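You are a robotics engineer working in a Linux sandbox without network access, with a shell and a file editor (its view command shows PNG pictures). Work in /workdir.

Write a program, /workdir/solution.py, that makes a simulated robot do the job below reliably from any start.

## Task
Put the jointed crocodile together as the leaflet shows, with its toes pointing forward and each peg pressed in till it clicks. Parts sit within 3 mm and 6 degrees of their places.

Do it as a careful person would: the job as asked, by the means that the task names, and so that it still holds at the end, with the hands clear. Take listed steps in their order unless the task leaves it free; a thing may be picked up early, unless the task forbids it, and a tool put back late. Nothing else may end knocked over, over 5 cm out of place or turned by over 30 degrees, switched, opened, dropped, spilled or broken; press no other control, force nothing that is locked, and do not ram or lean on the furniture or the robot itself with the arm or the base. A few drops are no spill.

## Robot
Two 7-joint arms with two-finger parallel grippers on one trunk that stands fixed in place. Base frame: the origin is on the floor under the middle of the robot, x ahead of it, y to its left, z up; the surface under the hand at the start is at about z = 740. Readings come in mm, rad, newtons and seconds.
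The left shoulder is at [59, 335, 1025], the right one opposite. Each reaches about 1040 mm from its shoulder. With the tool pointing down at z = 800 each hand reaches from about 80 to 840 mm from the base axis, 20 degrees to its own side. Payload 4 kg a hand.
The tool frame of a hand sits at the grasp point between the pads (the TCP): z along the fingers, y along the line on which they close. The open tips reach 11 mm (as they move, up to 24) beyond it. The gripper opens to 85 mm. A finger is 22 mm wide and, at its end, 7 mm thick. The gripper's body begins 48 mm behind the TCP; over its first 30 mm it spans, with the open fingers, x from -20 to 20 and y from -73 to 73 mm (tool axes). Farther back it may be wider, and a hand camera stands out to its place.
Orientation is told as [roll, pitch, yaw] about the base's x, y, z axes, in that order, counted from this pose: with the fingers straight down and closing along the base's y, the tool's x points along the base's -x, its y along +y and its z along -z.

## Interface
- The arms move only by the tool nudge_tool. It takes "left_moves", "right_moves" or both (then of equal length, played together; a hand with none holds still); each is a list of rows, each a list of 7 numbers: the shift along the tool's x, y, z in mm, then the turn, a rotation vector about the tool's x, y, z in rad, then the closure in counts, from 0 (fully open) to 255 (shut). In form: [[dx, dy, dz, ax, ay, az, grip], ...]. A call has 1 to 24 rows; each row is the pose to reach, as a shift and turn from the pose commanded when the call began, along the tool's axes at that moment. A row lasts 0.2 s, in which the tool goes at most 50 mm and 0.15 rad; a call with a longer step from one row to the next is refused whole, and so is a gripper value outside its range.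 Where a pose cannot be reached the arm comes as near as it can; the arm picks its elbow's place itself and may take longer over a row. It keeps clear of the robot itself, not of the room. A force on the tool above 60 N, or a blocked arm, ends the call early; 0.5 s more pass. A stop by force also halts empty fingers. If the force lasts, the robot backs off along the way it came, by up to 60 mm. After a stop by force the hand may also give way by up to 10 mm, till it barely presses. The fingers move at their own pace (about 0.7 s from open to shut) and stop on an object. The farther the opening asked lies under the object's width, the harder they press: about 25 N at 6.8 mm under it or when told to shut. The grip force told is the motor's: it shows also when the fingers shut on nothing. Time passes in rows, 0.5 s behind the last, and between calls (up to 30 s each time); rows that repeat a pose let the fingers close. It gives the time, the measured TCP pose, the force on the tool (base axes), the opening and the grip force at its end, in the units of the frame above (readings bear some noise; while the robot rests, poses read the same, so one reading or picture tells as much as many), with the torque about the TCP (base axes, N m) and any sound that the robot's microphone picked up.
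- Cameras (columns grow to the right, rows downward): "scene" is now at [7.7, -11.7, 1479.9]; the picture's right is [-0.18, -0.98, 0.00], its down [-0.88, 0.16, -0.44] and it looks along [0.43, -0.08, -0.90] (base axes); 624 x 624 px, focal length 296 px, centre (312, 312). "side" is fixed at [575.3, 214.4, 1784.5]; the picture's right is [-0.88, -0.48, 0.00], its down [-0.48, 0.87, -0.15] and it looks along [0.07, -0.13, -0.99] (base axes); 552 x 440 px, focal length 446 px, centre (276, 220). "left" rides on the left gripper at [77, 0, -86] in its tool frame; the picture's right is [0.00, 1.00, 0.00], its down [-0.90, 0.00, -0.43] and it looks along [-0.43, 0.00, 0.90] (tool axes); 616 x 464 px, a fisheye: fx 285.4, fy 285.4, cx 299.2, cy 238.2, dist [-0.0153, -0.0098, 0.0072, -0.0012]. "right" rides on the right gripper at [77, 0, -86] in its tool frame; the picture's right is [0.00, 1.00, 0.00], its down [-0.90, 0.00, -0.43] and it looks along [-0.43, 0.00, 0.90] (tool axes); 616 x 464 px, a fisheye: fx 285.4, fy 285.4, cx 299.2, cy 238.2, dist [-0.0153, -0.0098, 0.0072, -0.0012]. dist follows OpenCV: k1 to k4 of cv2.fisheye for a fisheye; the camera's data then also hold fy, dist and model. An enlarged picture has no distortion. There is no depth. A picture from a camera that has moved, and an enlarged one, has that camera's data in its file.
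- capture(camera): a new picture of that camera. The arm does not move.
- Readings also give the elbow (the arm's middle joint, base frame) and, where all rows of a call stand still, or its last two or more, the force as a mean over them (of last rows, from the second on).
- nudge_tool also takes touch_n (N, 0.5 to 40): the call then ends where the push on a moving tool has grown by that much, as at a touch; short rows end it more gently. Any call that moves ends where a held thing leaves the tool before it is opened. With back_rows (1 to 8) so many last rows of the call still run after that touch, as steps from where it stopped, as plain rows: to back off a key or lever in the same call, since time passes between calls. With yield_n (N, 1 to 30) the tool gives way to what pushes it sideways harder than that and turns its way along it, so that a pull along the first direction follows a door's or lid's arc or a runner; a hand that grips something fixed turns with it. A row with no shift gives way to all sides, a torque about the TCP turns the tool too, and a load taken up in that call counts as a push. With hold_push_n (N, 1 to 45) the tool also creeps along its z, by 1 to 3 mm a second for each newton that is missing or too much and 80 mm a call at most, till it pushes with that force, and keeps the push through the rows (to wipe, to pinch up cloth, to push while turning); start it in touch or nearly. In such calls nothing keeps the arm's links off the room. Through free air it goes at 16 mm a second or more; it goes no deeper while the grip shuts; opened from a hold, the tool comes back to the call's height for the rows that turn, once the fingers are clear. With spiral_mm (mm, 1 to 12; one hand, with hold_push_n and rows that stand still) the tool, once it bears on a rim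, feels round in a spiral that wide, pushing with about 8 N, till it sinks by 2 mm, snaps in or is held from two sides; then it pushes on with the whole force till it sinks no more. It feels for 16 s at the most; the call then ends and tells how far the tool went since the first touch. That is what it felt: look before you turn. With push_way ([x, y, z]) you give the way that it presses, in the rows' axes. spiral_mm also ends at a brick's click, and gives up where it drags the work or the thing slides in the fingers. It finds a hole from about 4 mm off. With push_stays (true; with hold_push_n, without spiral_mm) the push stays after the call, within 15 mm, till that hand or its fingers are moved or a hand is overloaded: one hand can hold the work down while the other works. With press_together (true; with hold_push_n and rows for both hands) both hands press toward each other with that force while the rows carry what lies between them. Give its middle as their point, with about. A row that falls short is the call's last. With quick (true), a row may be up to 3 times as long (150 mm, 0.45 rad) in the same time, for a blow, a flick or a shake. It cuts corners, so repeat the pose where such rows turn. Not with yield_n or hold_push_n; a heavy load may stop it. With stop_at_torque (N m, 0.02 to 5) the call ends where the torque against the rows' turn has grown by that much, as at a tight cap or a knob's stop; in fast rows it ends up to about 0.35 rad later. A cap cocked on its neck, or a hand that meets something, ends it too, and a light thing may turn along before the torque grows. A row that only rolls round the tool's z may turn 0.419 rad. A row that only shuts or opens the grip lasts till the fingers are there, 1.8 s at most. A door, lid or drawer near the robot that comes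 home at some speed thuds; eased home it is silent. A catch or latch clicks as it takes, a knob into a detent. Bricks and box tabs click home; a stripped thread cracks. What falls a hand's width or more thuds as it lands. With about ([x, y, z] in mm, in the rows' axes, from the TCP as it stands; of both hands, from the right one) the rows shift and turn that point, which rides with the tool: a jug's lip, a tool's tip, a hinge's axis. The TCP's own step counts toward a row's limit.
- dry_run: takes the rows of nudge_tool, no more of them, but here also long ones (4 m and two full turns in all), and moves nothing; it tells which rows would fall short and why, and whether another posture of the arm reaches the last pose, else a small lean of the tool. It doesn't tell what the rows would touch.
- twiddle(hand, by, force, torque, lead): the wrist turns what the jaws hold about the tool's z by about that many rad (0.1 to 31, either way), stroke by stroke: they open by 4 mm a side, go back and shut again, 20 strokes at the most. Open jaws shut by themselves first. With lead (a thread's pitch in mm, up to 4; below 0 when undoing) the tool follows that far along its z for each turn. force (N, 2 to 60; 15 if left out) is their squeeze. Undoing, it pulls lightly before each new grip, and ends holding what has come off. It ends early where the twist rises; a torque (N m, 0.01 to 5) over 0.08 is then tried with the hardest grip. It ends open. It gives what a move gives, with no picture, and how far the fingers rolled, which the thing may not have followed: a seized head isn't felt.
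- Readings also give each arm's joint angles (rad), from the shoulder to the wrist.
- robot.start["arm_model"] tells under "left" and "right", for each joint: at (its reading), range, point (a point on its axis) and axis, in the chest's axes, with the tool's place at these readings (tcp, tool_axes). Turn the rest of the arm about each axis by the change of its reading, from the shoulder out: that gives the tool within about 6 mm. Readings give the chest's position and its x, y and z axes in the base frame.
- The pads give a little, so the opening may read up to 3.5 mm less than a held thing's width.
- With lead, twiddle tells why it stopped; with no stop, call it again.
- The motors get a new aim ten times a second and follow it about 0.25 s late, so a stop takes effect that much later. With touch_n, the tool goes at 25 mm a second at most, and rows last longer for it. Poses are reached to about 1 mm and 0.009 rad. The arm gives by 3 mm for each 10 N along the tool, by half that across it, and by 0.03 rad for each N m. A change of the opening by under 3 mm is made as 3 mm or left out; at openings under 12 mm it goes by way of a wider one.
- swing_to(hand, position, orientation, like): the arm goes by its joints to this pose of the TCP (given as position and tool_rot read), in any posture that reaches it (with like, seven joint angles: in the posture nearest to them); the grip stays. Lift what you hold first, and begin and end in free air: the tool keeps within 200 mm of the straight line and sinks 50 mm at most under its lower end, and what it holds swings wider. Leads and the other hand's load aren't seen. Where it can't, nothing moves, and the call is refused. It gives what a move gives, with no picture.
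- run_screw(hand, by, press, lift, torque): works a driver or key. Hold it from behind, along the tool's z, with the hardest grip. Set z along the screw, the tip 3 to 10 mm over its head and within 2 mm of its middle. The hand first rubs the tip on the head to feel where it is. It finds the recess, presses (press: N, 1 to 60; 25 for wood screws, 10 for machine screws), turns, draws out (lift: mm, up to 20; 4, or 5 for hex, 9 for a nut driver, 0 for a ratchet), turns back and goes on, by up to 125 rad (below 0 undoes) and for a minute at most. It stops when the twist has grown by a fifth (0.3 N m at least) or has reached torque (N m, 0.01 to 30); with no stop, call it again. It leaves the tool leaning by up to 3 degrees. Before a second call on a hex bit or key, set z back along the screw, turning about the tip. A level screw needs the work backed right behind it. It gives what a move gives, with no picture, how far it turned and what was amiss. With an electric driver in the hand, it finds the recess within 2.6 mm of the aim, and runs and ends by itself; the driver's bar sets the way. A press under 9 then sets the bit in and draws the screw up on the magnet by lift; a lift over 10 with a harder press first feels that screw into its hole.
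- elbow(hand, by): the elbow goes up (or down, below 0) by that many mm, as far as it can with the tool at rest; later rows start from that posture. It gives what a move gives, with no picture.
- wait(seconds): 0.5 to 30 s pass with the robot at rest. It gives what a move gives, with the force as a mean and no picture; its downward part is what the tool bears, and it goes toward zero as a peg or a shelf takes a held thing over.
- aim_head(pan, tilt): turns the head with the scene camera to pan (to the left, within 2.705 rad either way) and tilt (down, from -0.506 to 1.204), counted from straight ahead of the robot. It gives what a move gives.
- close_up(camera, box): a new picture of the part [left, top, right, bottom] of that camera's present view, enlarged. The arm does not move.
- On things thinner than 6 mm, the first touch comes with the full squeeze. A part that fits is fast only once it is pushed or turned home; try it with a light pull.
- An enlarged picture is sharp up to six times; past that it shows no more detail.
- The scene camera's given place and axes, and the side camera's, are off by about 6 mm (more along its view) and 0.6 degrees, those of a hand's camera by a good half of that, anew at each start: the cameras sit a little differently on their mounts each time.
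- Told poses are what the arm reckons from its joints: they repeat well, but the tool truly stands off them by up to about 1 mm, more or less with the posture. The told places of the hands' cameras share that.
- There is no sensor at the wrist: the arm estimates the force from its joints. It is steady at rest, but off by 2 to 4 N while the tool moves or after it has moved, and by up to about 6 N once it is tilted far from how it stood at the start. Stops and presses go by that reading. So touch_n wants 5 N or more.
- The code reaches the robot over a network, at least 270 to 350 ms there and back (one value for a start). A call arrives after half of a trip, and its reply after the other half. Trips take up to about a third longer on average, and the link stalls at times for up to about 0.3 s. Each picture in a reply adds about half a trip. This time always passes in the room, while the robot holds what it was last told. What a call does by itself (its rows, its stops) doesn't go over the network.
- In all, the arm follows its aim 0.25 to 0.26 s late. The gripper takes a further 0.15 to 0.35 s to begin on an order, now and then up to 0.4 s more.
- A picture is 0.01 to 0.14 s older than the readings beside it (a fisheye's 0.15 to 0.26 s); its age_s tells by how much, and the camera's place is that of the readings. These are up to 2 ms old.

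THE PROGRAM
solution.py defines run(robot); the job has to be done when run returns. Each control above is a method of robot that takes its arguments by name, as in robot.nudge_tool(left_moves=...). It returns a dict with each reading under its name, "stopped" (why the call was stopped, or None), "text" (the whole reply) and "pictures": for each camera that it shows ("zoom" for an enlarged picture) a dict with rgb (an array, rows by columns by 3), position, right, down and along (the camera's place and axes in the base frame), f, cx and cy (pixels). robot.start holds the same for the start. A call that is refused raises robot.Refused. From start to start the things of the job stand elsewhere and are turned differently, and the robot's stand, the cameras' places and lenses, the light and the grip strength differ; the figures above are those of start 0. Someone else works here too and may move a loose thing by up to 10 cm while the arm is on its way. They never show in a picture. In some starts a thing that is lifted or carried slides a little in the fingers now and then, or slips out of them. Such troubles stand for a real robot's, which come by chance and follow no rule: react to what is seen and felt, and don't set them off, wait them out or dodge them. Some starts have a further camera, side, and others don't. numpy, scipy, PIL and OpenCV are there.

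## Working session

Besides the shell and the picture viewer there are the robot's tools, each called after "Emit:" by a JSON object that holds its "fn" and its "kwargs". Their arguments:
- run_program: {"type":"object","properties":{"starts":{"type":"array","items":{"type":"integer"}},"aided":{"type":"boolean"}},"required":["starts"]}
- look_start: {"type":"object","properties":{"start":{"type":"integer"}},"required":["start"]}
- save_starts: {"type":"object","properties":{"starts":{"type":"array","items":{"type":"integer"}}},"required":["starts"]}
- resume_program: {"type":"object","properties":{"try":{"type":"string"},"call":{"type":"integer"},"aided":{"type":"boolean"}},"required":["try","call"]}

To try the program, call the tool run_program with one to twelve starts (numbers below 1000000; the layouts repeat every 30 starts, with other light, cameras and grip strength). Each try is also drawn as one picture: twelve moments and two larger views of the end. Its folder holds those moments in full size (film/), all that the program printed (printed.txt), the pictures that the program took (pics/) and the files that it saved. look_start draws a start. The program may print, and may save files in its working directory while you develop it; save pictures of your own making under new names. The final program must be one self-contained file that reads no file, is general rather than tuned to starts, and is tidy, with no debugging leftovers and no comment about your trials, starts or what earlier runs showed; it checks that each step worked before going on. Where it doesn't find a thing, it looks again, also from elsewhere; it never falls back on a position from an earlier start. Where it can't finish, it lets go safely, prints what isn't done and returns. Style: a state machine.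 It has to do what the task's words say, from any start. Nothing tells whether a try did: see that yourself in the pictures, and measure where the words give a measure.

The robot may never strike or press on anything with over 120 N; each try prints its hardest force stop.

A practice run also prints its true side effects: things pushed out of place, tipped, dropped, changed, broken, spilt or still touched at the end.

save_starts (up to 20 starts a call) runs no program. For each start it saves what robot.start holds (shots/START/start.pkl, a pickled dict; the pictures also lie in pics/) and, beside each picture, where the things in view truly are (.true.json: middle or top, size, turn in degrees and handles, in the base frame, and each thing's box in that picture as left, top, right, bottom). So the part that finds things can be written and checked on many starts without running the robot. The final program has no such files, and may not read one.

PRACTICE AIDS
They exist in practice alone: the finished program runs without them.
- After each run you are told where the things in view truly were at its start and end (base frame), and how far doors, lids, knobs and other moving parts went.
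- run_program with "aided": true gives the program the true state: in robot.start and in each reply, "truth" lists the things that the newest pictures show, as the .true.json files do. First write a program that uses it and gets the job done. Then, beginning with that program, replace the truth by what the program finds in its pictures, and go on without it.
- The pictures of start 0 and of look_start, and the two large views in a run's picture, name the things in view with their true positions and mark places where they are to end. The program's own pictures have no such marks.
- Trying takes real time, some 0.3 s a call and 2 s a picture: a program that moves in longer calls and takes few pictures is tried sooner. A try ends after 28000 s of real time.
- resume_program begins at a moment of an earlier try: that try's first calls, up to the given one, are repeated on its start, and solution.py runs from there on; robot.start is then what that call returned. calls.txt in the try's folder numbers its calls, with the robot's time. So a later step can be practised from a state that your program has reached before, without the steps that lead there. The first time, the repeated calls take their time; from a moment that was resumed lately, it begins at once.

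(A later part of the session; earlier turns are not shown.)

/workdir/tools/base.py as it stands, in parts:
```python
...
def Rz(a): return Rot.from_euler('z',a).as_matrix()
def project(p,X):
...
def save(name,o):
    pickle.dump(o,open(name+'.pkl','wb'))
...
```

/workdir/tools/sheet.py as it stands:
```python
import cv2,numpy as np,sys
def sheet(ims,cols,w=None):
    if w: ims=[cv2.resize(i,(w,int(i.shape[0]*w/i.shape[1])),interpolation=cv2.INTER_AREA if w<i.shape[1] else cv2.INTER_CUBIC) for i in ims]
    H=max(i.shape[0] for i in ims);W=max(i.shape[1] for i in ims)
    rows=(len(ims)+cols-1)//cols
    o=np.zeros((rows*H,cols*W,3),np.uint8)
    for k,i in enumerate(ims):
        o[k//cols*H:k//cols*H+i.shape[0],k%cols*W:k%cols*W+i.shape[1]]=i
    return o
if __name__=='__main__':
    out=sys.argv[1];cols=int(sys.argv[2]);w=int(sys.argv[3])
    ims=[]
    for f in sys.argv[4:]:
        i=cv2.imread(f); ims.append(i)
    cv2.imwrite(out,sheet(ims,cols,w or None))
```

Emit:
{"fn": "run_program", "kwargs": {"starts": [25], "aided": true}}

```text
start 25: the program ran to its end; ended at 575 s after 386 calls; force stops 0; side effects: none; picture: runs/007_start25/film.png
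truly, at the start (base frame, mm): crocodile head middle [378.0, 279.0, 752.0], turned -72.0 degrees; chest piece middle [334.0, -164.0, 752.0], turned 159.0 degrees; hip piece middle [394.0, 103.0, 752.0], turned 60.0 degrees; upper tail piece middle [518.0, 241.0, 752.0], turned 90.0 degrees; tail tip middle [443.0, -51.0, 752.0], turned -54.0 degrees; right leg middle [521.0, -51.0, 750.0], turned 0.0 degrees; left leg middle [616.0, 89.0, 750.0], turned -93.0 degrees; right leg middle [602.0, -93.0, 750.0], turned 61.0 degrees; left leg middle [431.0, -146.0, 750.0], turned 111.0 degrees; hinge peg middle [621.0, -169.0, 746.0], turned 38.0 degrees; hinge peg middle [316.0, 19.0, 746.0], turned -107.0 degrees; hinge peg middle [602.0, -18.0, 746.0], turned -73.0 degrees; hinge peg middle [322.0, -241.0, 746.0], turned 126.0 degrees; jointed crocodile leaflet middle [849.0, 124.0, 873.0], turned -95.0 degrees; top frame middle [649.0, 565.0, 747.0], turned -87.0 degrees
truly, at the end (base frame, mm): crocodile head middle [378.0, 279.0, 752.0], turned -72.0 degrees; chest piece middle [334.0, -164.0, 752.0], turned 159.0 degrees; hip piece middle [394.0, 103.0, 752.0], turned 60.0 degrees; upper tail piece middle [518.0, 241.0, 752.0], turned 90.0 degrees; tail tip middle [443.0, -51.0, 752.0], turned -54.0 degrees; right leg middle [521.0, -51.0, 750.0], turned 0.0 degrees; left leg middle [616.0, 89.0, 750.0], turned -93.0 degrees; right leg middle [602.0, -93.0, 750.0], turned 61.0 degrees; left leg middle [431.0, -146.0, 750.0], turned 111.0 degrees; hinge peg middle [621.0, -169.0, 746.0], turned 38.0 degrees; hinge peg middle [316.0, 19.0, 746.0], turned -107.0 degrees; hinge peg middle [602.0, -18.0, 746.0], turned -73.0 degrees; hinge peg middle [322.0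, -241.0, 746.0], turned 126.0 degrees; jointed crocodile leaflet middle [849.0, 124.0, 873.0], turned -95.0 degrees; top frame middle [649.0, 565.0, 747.0], turned -87.0 degrees
e arm can: row 1 (row 1: joint 4 at its end (1 is at the shoulder); short by 14.0 mm and 0.122 rad)']
SHORT right [ 292. -241.  866.] None ['right hand out of reach, approached as far as the arm can: row 1 (row 1: joint 4 at its end (1 is at the shoulder); short by 2.0 mm and 0.105 rad)']
SHORT right [ 292. -241.  866.] None ['right hand out of reach, approached as far as the arm can: row 1 (row 1: joint 4 at its end (1 is at the shoulder); short by 2.0 mm and 0.122 rad)']
SHORT right [ 283. -326.  823.] None ['right hand out of reach, approached as far as the arm can: row 1 (row 1: joint 4 at its end (1 is at the shoulder); short by 9.0 mm and 0.122 rad)']
SHORT right [ 292. -241.  866.] None ['right hand out of reach, approached as far as the arm can: row 1 (row 1: joint 4 at its end (1 is at the shoulder); short by 2.0 mm and 0.105 rad)']
SHORT left [348. 279. 872.] None ['left hand out of reach, approached as far as the arm can: row 3 (row 3: joint 4 at its end (1 is at the shoulder); short by 0.0 mm and 0.087 rad)']
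SHORT left [287. 295. 829.] None ['left hand out of reach, approached as far as the arm can: row 1 (row 1: joint 4 at its end (1 is at the shoulder); short by 19.0 mm and 0.14 rad)']
SHORT left [348. 279. 872.] None ['left hand out of reach, approached as far as the arm can: row 1 (row 1: joint 4 at its end (1 is at the shoulder); short by 0.0 mm and 0.105 rad)']
SHORT left [348. 279. 872.] None ['left hand out of reach, approached as far as the arm can: row 1 (row 1: joint 4 at its end (1 is at the shoulder); short by 2.0 mm and 0.07 rad)']
SHORT left [303. 225. 829.] None ['left hand out of reach, approached as far as the arm can: row 1 (row 1: joint 4 at its end (1 is at the shoulder); short by 9.0 mm and 0.122 rad)']
SHORT left [348. 279. 872.] None ['left hand out of reach, approached as far as the arm can: row 1 (row 1: joint 4 at its end (1 is at the shoulder); short by 2.0 mm and 0.07 rad)']
SHORT left [318. 156. 829.] None ['left hand out of reach, approached as far as the arm can: row 1 (row 1: joint 4 at its end (1 is at the shoulder); short by 9.0 mm and 0.017 rad)']
SHORT left [468. 319. 829.] None ['left hand out of reach, approached as far as the arm can: row 3 (row 3: joint 7 at its end (1 is at the shoulder); short by 8.0 mm and 0.017 rad)']
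SHORT left [427. 260. 829.] None ['left hand out of reach, approached as far as the arm can: row 2 (row 2: joint 4 at its end (1 is at the shoulder); short by 16.0 mm and 0.035 rad)']
```

```bash
cd /workdir; ls runs/007_start25 . ; mkdir -p data; cp runs/007_start25/orbit.pkl data/ 2>/dev/null; python3 - <<'E'
import sys,glob,pickle; sys.path.insert(0,'/workdir/tools')
from sheet import *
D=pickle.load(open('data/orbit.pkl','rb'))['views']
print(len(D))
ims=[cv2.imdecode(v['pic']['rgb'],1)[::-1,::-1,::-1] for v in D]
sel=[0,1,3,5,7,18]
cv2.imwrite('view/a.png',sheet([ims[20*k+j] for k in (0,2,4,5) for j in (0,1,3,5,18)],5,400))
E
```

```text
.:
pics
runs
shots
solution.py
start0
tools
view

runs/007_start25:
calls.txt
film
film.png
orbit.pkl
pics
printed.txt
solution.py
160
```

View /workdir/view/a.png

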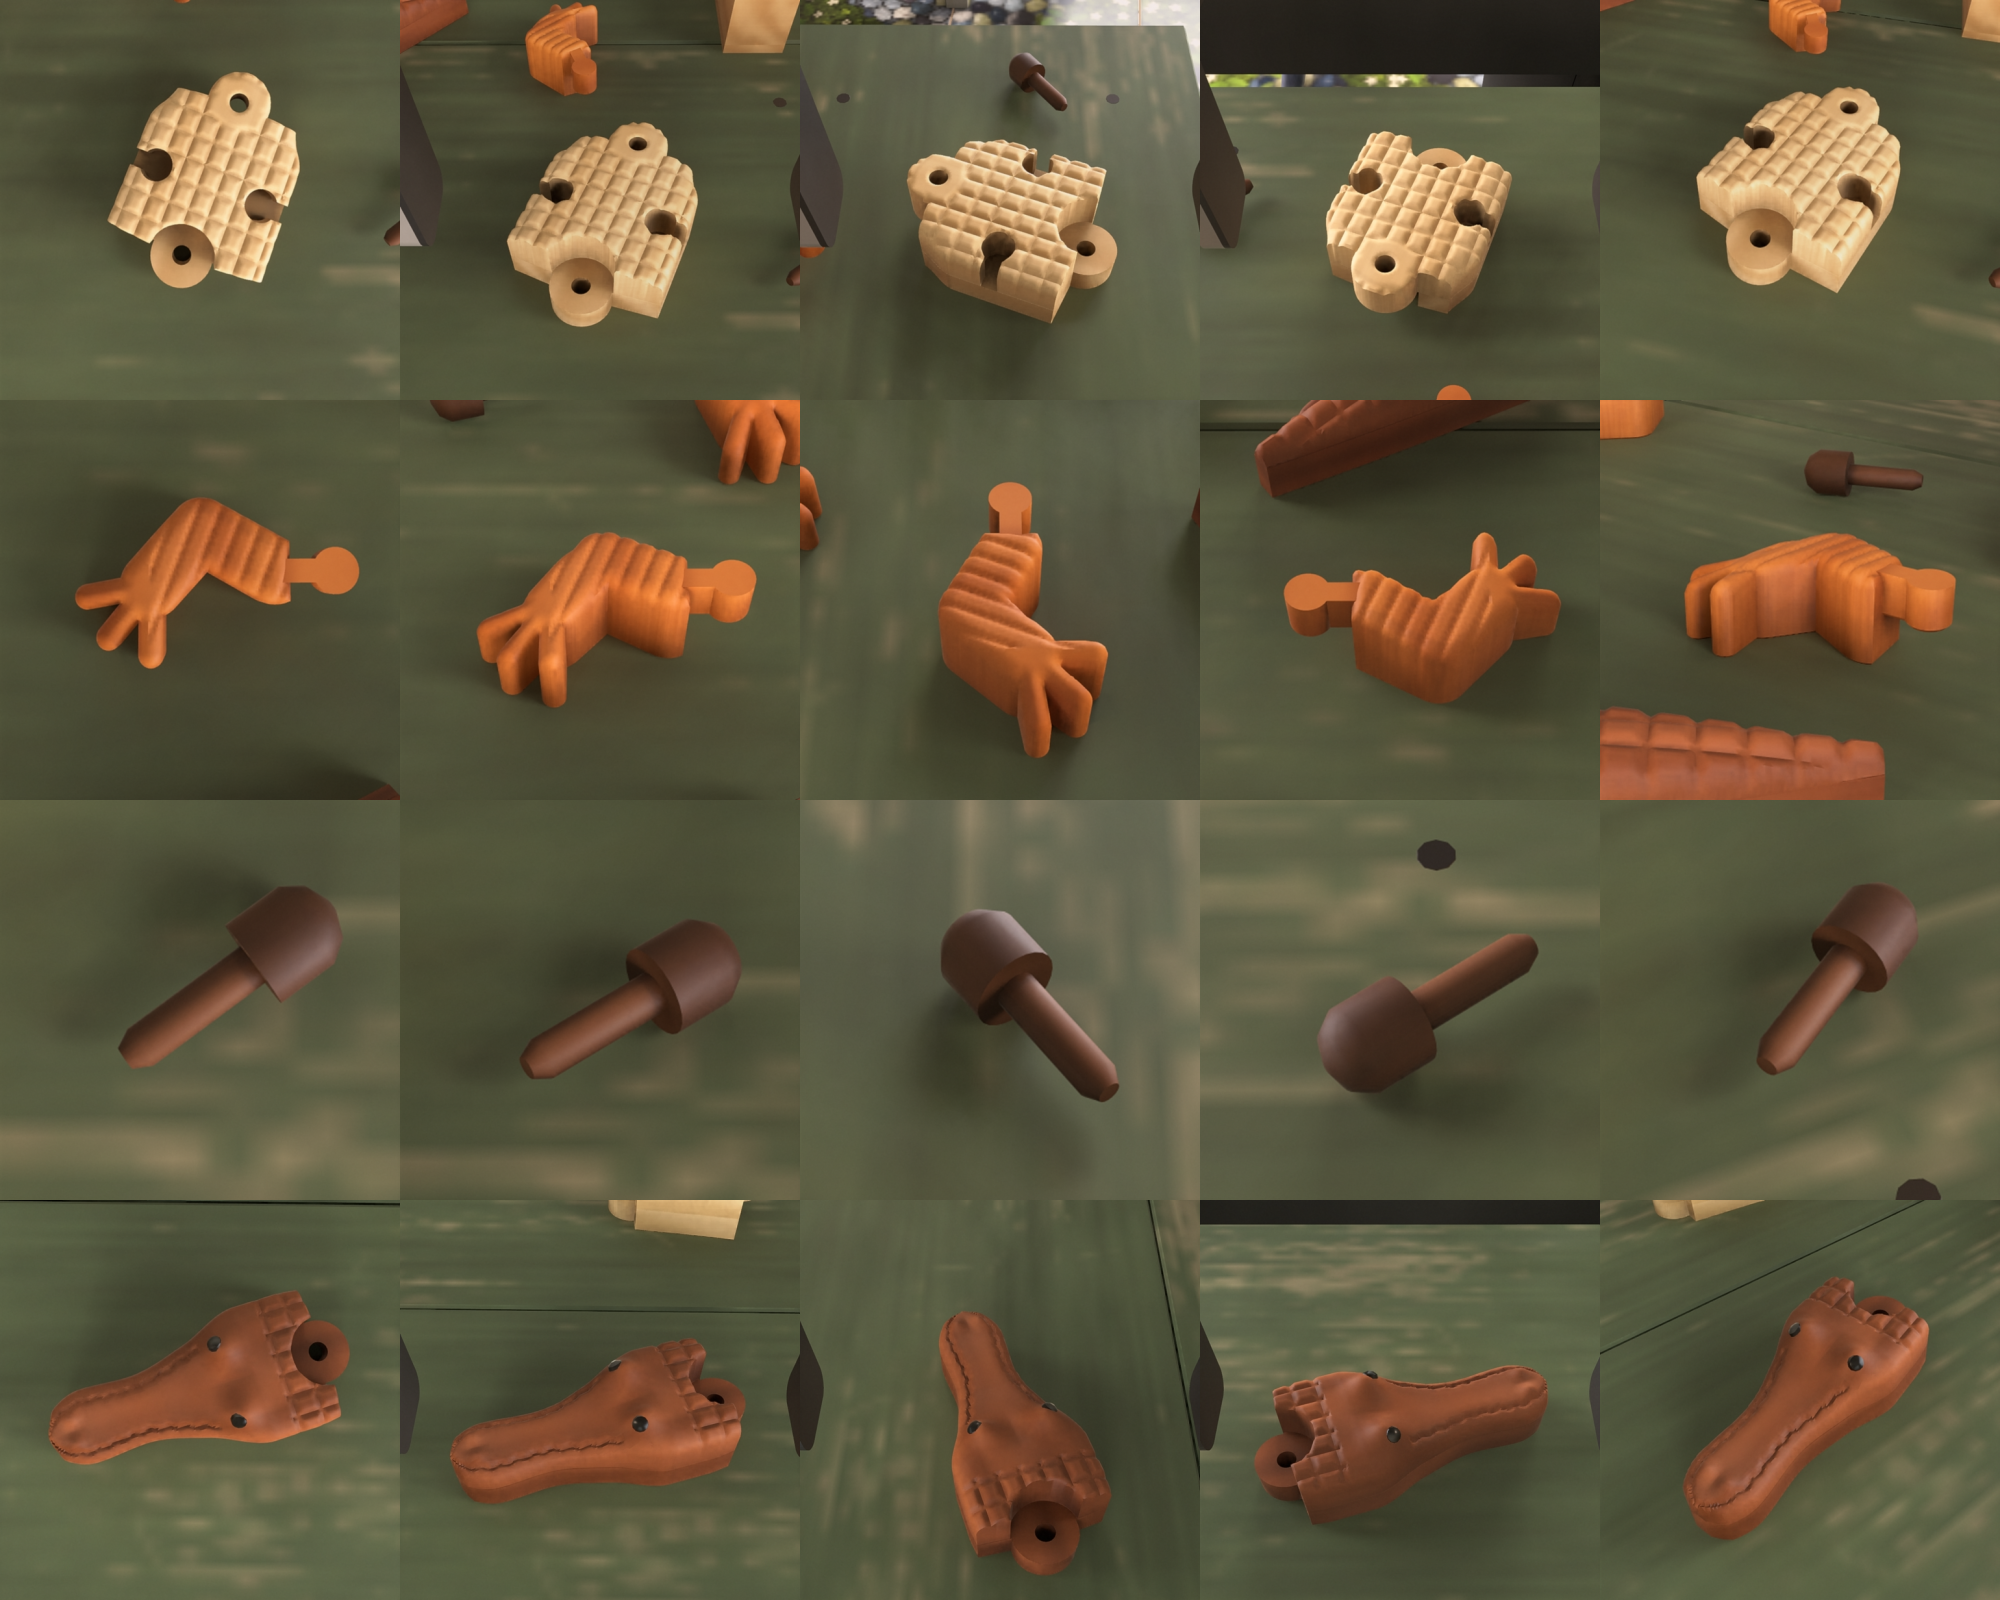

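```bash
cd /workdir; cat > tools/ba.py <<'E'
import sys,pickle; sys.path.insert(0,'/workdir/tools')
from base import *
from scipy.optimize import least_squares
from scipy.sparse import lil_matrix
D=pickle.load(open('data/orbit.pkl','rb'))['views']
for v in D: v['img']=cv2.imdecode(v['pic']['rgb'],1)
def ortho(v,z,res=0.2,half=65):
    c=v['t']['centre']; n=int(2*half/res); g=(np.arange(n)-n/2)*res
    X=np.stack([c[0]+g[None]+0*g[:,None],c[1]+g[:,None]+0*g[None],np.full((n,n),z)],-1)
    u=project(v['pic'],X.reshape(-1,3)).reshape(n,n,2).astype(np.float32)
    return cv2.remap(v['img'],u,None,cv2.INTER_CUBIC),u,X
def ray(p,u):
    d=p['right']*((u[...,0]-p['cx'])/p['f'])[...,None]+p['down']*((u[...,1]-p['cy'])/p['f'])[...,None]+p['along']
    return d/np.linalg.norm(d,axis=-1,keepdims=True)
if __name__=='__main__':
  sift=cv2.SIFT_create(contrastThreshold=0.008,edgeThreshold=8)
  M=[]
  for g in range(8):
    F=[]
    for j in range(20):
        v=D[20*g+j]; o,u,X=ortho(v,760.)
        gr=cv2.cvtColor(o,cv2.COLOR_RGB2GRAY)
        kp=sift.detect(gr,None); kp=list({(round(k.pt[0]),round(k.pt[1])):k for k in kp}.values())
        for k in kp: k.angle=0
        kp,des=sift.compute(gr,kp); pt=np.array([k.pt for k in kp],np.float32)-0.25
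        uu=cv2.remap(u,pt[None],None,cv2.INTER_LINEAR)[0]
        ok=(uu.min(1)>12)&(uu.max(1)<604)
        F.append((pt[ok],uu[ok],des[ok]))
    for a in range(20):
      for b in range(a+1,20):
        pa,ua,da=F[a]; pb,ub,db=F[b]
        dd=np.sqrt(np.maximum((da**2).sum(1)[:,None]+(db**2).sum(1)[None]-2*da@db.T,0))
        dd[np.linalg.norm(pa[:,None]-pb[None],axis=2)>150]=1e4
        j=dd.argmin(1); s=np.sort(dd,1); ok=(s[:,0]<0.7*s[:,1])&(s[:,0]<200)&(dd.argmin(0)[j]==np.arange(len(j)))
        for i in np.where(ok)[0]: M.append((20*g+a,20*g+b,*ua[i],*ub[j[i]]))
    print(g,len(M))
  np.save('data/matches.npy',np.array(M))
E
python3 tools/ba.py
cat > tools/ba2.py <<'E'
from ba import *
M=np.load('data/matches.npy'); ia=M[:,0].astype(int); ib=M[:,1].astype(int)
P=np.array([v['pic']['position'] for v in D]); A=np.array([np.stack([v['pic'][k] for k in('right','down','along')],1) for v in D])
K=np.array([[v['pic'][k] for k in('f','cx','cy')] for v in D]); hand=np.array([v['h']=='left' for v in D]).astype(int)
def loc(i,u):
    d=np.c_[(u-K[i,1:])/K[i,:1],np.ones(len(i))]; return d/np.linalg.norm(d,axis=1,keepdims=True)
la,lb=loc(ia,M[:,2:4]),loc(ib,M[:,4:6])
def cams(x):
    m=x[:12].reshape(2,6)[hand]; P2=P+np.einsum('nij,nj->ni',A,m[:,:3]); A2=A@Rot.from_rotvec(m[:,3:]/200).as_matrix()
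    if len(x)>12:
        e=x[12:].reshape(-1,6); P2=P2+e[:,:3]; A2=Rot.from_rotvec(e[:,3:]/200).as_matrix()@A2
    return P2,A2
def epi(x,full=False):
    P2,A2=cams(x); da=np.einsum('nij,nj->ni',A2[ia],la); db=np.einsum('nij,nj->ni',A2[ib],lb)
    n=np.cross(da,db); nn=np.linalg.norm(n,axis=1); w=P2[ib]-P2[ia]
    e=(w*n).sum(1)/nn
    if full: return e,P2[ia]+da*((np.cross(w,db)*n).sum(1)/nn**2)[:,None]
    return e
x=np.zeros(12)
for fs in(2,1,.4):
    x=least_squares(lambda x:np.r_[epi(x),x*0.1],x,loss='cauchy',f_scale=fs).x
e,X=epi(x,True); print(x.reshape(2,6).round(2),np.percentile(abs(e),[25,50,75,90]))
ok=(abs(e)<1.5)&(X[:,2]>732)&(X[:,2]<772); ia,ib,la,lb=ia[ok],ib[ok],la[ok],lb[ok]
x=np.r_[x,np.zeros(160*6)]
S=lil_matrix((len(ia)+len(x),len(x)),dtype=int); S[:len(ia),:12]=1
for k in range(6): S[np.arange(len(ia)),12+6*ia+k]=1; S[np.arange(len(ia)),12+6*ib+k]=1
S[len(ia)+np.arange(len(x)),np.arange(len(x))]=1
w=np.r_[np.full(12,.01),np.tile([.3,.3,.3,1,1,1],160)]
for fs in(.3,.1): x=least_squares(lambda x:np.r_[epi(x),x*w],x,loss='cauchy',f_scale=fs,jac_sparsity=S,max_nfev=30).x
e,X=epi(x,True); print(x[:12].reshape(2,6).round(2),np.percentile(abs(e),[25,50,75,90]))
E=x[12:].reshape(8,20,6); print(E.std((0,1)).round(2)); print(E[0].round(2)[:9]); print(E[6].round(2)[:9])
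for g in range(8):
    k=(ia//20==g)&(abs(e)<.15); z=X[k,2]; print(g,k.sum(),np.median(z[z<745]).round(2),np.percentile(z,[90,98]).round(2))
P2,A2=cams(x); pickle.dump((P2,A2),open('data/cams.pkl','wb'))
E
PYTHONPATH=tools python3 tools/ba2.py
```

```text
0 10687
1 15237
2 17951
3 20045
4 20519
5 26435
6 35653
7 43074Traceback (most recent call last):
  File "/workdir/tools/ba2.py", line 1, in <module>
    from ba import *
  File "/workdir/tools/ba.py", line 2, in <module>
    from base import *
  File "/workdir/tools/base.py", line 1, in <module>
    import numpy as np, cv2, pickle, time
ModuleNotFoundError: No module named 'cv2'
```

```bash
cd /workdir; echo $PYTHONPATH; python3 tools/ba2.py
```

```text
[[ 4.34 -0.19 -4.95 -0.66 -0.44 -0.25]
 [ 0.62  1.58  2.4  -0.68  0.74 -1.91]] [0.09490199 0.2111189  0.42762899 2.90694714]
[[ 4.25 -0.28 -4.99 -0.67 -0.33 -0.23]
 [ 0.59  1.42  2.35 -0.93  0.75 -1.98]] [0.03714143 0.08625045 0.1804654  0.3479287 ]
[0.06 0.06 0.04 0.06 0.06 0.04]
[[ 0.29 -0.    0.05  0.01 -0.3  -0.02]
 [-0.08 -0.02 -0.08  0.    0.1  -0.02]
 [-0.12 -0.07 -0.06 -0.02  0.11 -0.08]
 [-0.06 -0.05  0.01 -0.04  0.04 -0.04]
 [ 0.06 -0.12  0.02 -0.11 -0.04  0.07]
 [-0.03 -0.04  0.04 -0.04  0.05  0.03]
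 [ 0.02 -0.07 -0.05 -0.07 -0.03  0.01]
 [ 0.06  0.15  0.12  0.16 -0.04 -0.02]
 [-0.02  0.03  0.01  0.02  0.01  0.02]]
[[-0.07  0.   -0.03 -0.01  0.08  0.02]
 [-0.1   0.02 -0.08  0.02  0.12  0.01]
 [ 0.08 -0.03  0.03 -0.02 -0.07 -0.04]
 [ 0.01  0.09  0.03  0.07 -0.02 -0.02]
 [ 0.04  0.17  0.07  0.15 -0.   -0.09]
 [-0.01 -0.1   0.06 -0.06  0.05  0.06]
 [ 0.07 -0.18  0.09 -0.19 -0.02  0.12]
 [ 0.14  0.06 -0.1   0.1  -0.1   0.08]
 [-0.02  0.02 -0.02  0.02  0.04  0.02]]
0 6509 740.96 [764.7  765.12]
1 2250 740.61 [764.33 764.68]
2 1889 740.83 [761.44 761.86]
3 1081 740.85 [760.93 761.57]
4 116 740.81 [751.12 753.09]
5 3820 739.74 [763.65 765.39]
6 6064 739.87 [764.06 764.39]
7 4134 740.02 [763.99 764.33]
```

```bash
cd /workdir; cat > tools/orb.py <<'E'
import sys,pickle; sys.path.insert(0,'/workdir/tools')
from base import *
D=pickle.load(open('/workdir/data/orbit.pkl','rb'))['views']; P2,A2=pickle.load(open('/workdir/data/cams.pkl','rb'))
for v,p,A in zip(D,P2,A2):
    v['img']=cv2.imdecode(v['pic']['rgb'],1)
    v['pic']['position']=p-[0,0,740.82 if v['h']=='right' else 739.88]
    for k,n in enumerate(('right','down','along')): v['pic'][n]=A[:,k]
NAMES=['chest','tail','rleg','lleg','peg','head','hip','upper']
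def toW(g,X):
    t=D[20*g]['t']; return X@Rz(np.radians(t['yaw'])).T+[t['centre'][0],t['centre'][1],0]
E
cat > tools/hull.py <<'E'
from orb import *
from sheet import sheet
import scipy.ndimage as ni
res=0.25; out=[]; HM={}
for g,name in enumerate(NAMES):
    if name=='peg': continue
    hx,hy={'head':(57,27),'tail':(57,27),'rleg':(24,36),'lleg':(24,36)}.get(name,(43,32))
    xs=np.arange(-hx,hx,res); ys=np.arange(hy,-hy,-res); zs=np.arange(0,26,.5)
    G=np.stack(np.meshgrid(xs,ys),-1)
    V=D[20*g:20*g+20]; best=np.full(G.shape[:2],-1e9); H=np.zeros(G.shape[:2]); T=np.zeros((*H.shape,3))
    sel=[0]+list(range(9,17))+list(range(1,9))
    for z in zs:
        X=toW(g,np.dstack([G,np.full(H.shape,z)]).reshape(-1,3))
        I=np.array([cv2.remap(V[j]['img'].astype(np.float32),project(V[j]['pic'],X).reshape(*H.shape,2).astype(np.float32),None,cv2.INTER_LINEAR) for j in sel[:13]])
        L=np.log(I+8); L-=np.array([cv2.GaussianBlur(l,(0,0),5) for l in L])
        m=np.median(L,0); c=np.array([cv2.GaussianBlur(((l-m)**2).sum(-1),(0,0),3) for l in L]); c=np.sort(c,0)[:10].mean(0)
        s=-c/(cv2.GaussianBlur((m**2).sum(-1),(0,0),3)+2e-4)
        k=s>best; best[k]=s[k]; H[k]=z; T[k]=np.median(I[:9],0)[k]
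    HM[name]=(xs,ys,H,T)
    a=cv2.resize(T.astype(np.uint8)[...,::-1],None,fx=2,fy=2,interpolation=cv2.INTER_CUBIC)
    b=cv2.resize(cv2.applyColorMap((np.clip((H-8)/17,0,1)*255).astype(np.uint8),cv2.COLORMAP_TURBO),None,fx=2,fy=2,interpolation=0)
    for im in(a,b):
        for x in range(-60,60,10): cv2.line(im,(int((x+hx)*8),0),(int((x+hx)*8),2000),(255,255,255) if x==0 else (150,150,150),1)
        for y in range(-60,60,10): cv2.line(im,(0,int((hy-y)*8)),(2000,int((hy-y)*8)),(255,255,255) if y==0 else (150,150,150),1)
    cv2.imwrite(f'view/h_{name}.png',np.hstack([a,b]))
pickle.dump(HM,open('data/hm.pkl','wb'))
E
time python3 tools/hull.py; python3 - <<'E'
import cv2,numpy as np
def st(l,o):
    I=[cv2.imread(f'view/h_{n}.png') for n in l]; W=max(i.shape[1] for i in I)
    cv2.imwrite(o,np.vstack([np.pad(i,((0,4),(0,W-i.shape[1]),(0,0))) for i in I]))
st(['chest','hip','upper'],'view/a.png'); st(['head','tail','rleg'],'view/b.png')
E
```

```text
real	0m57.922s
user	1m23.762s
sys	0m0.577s
```

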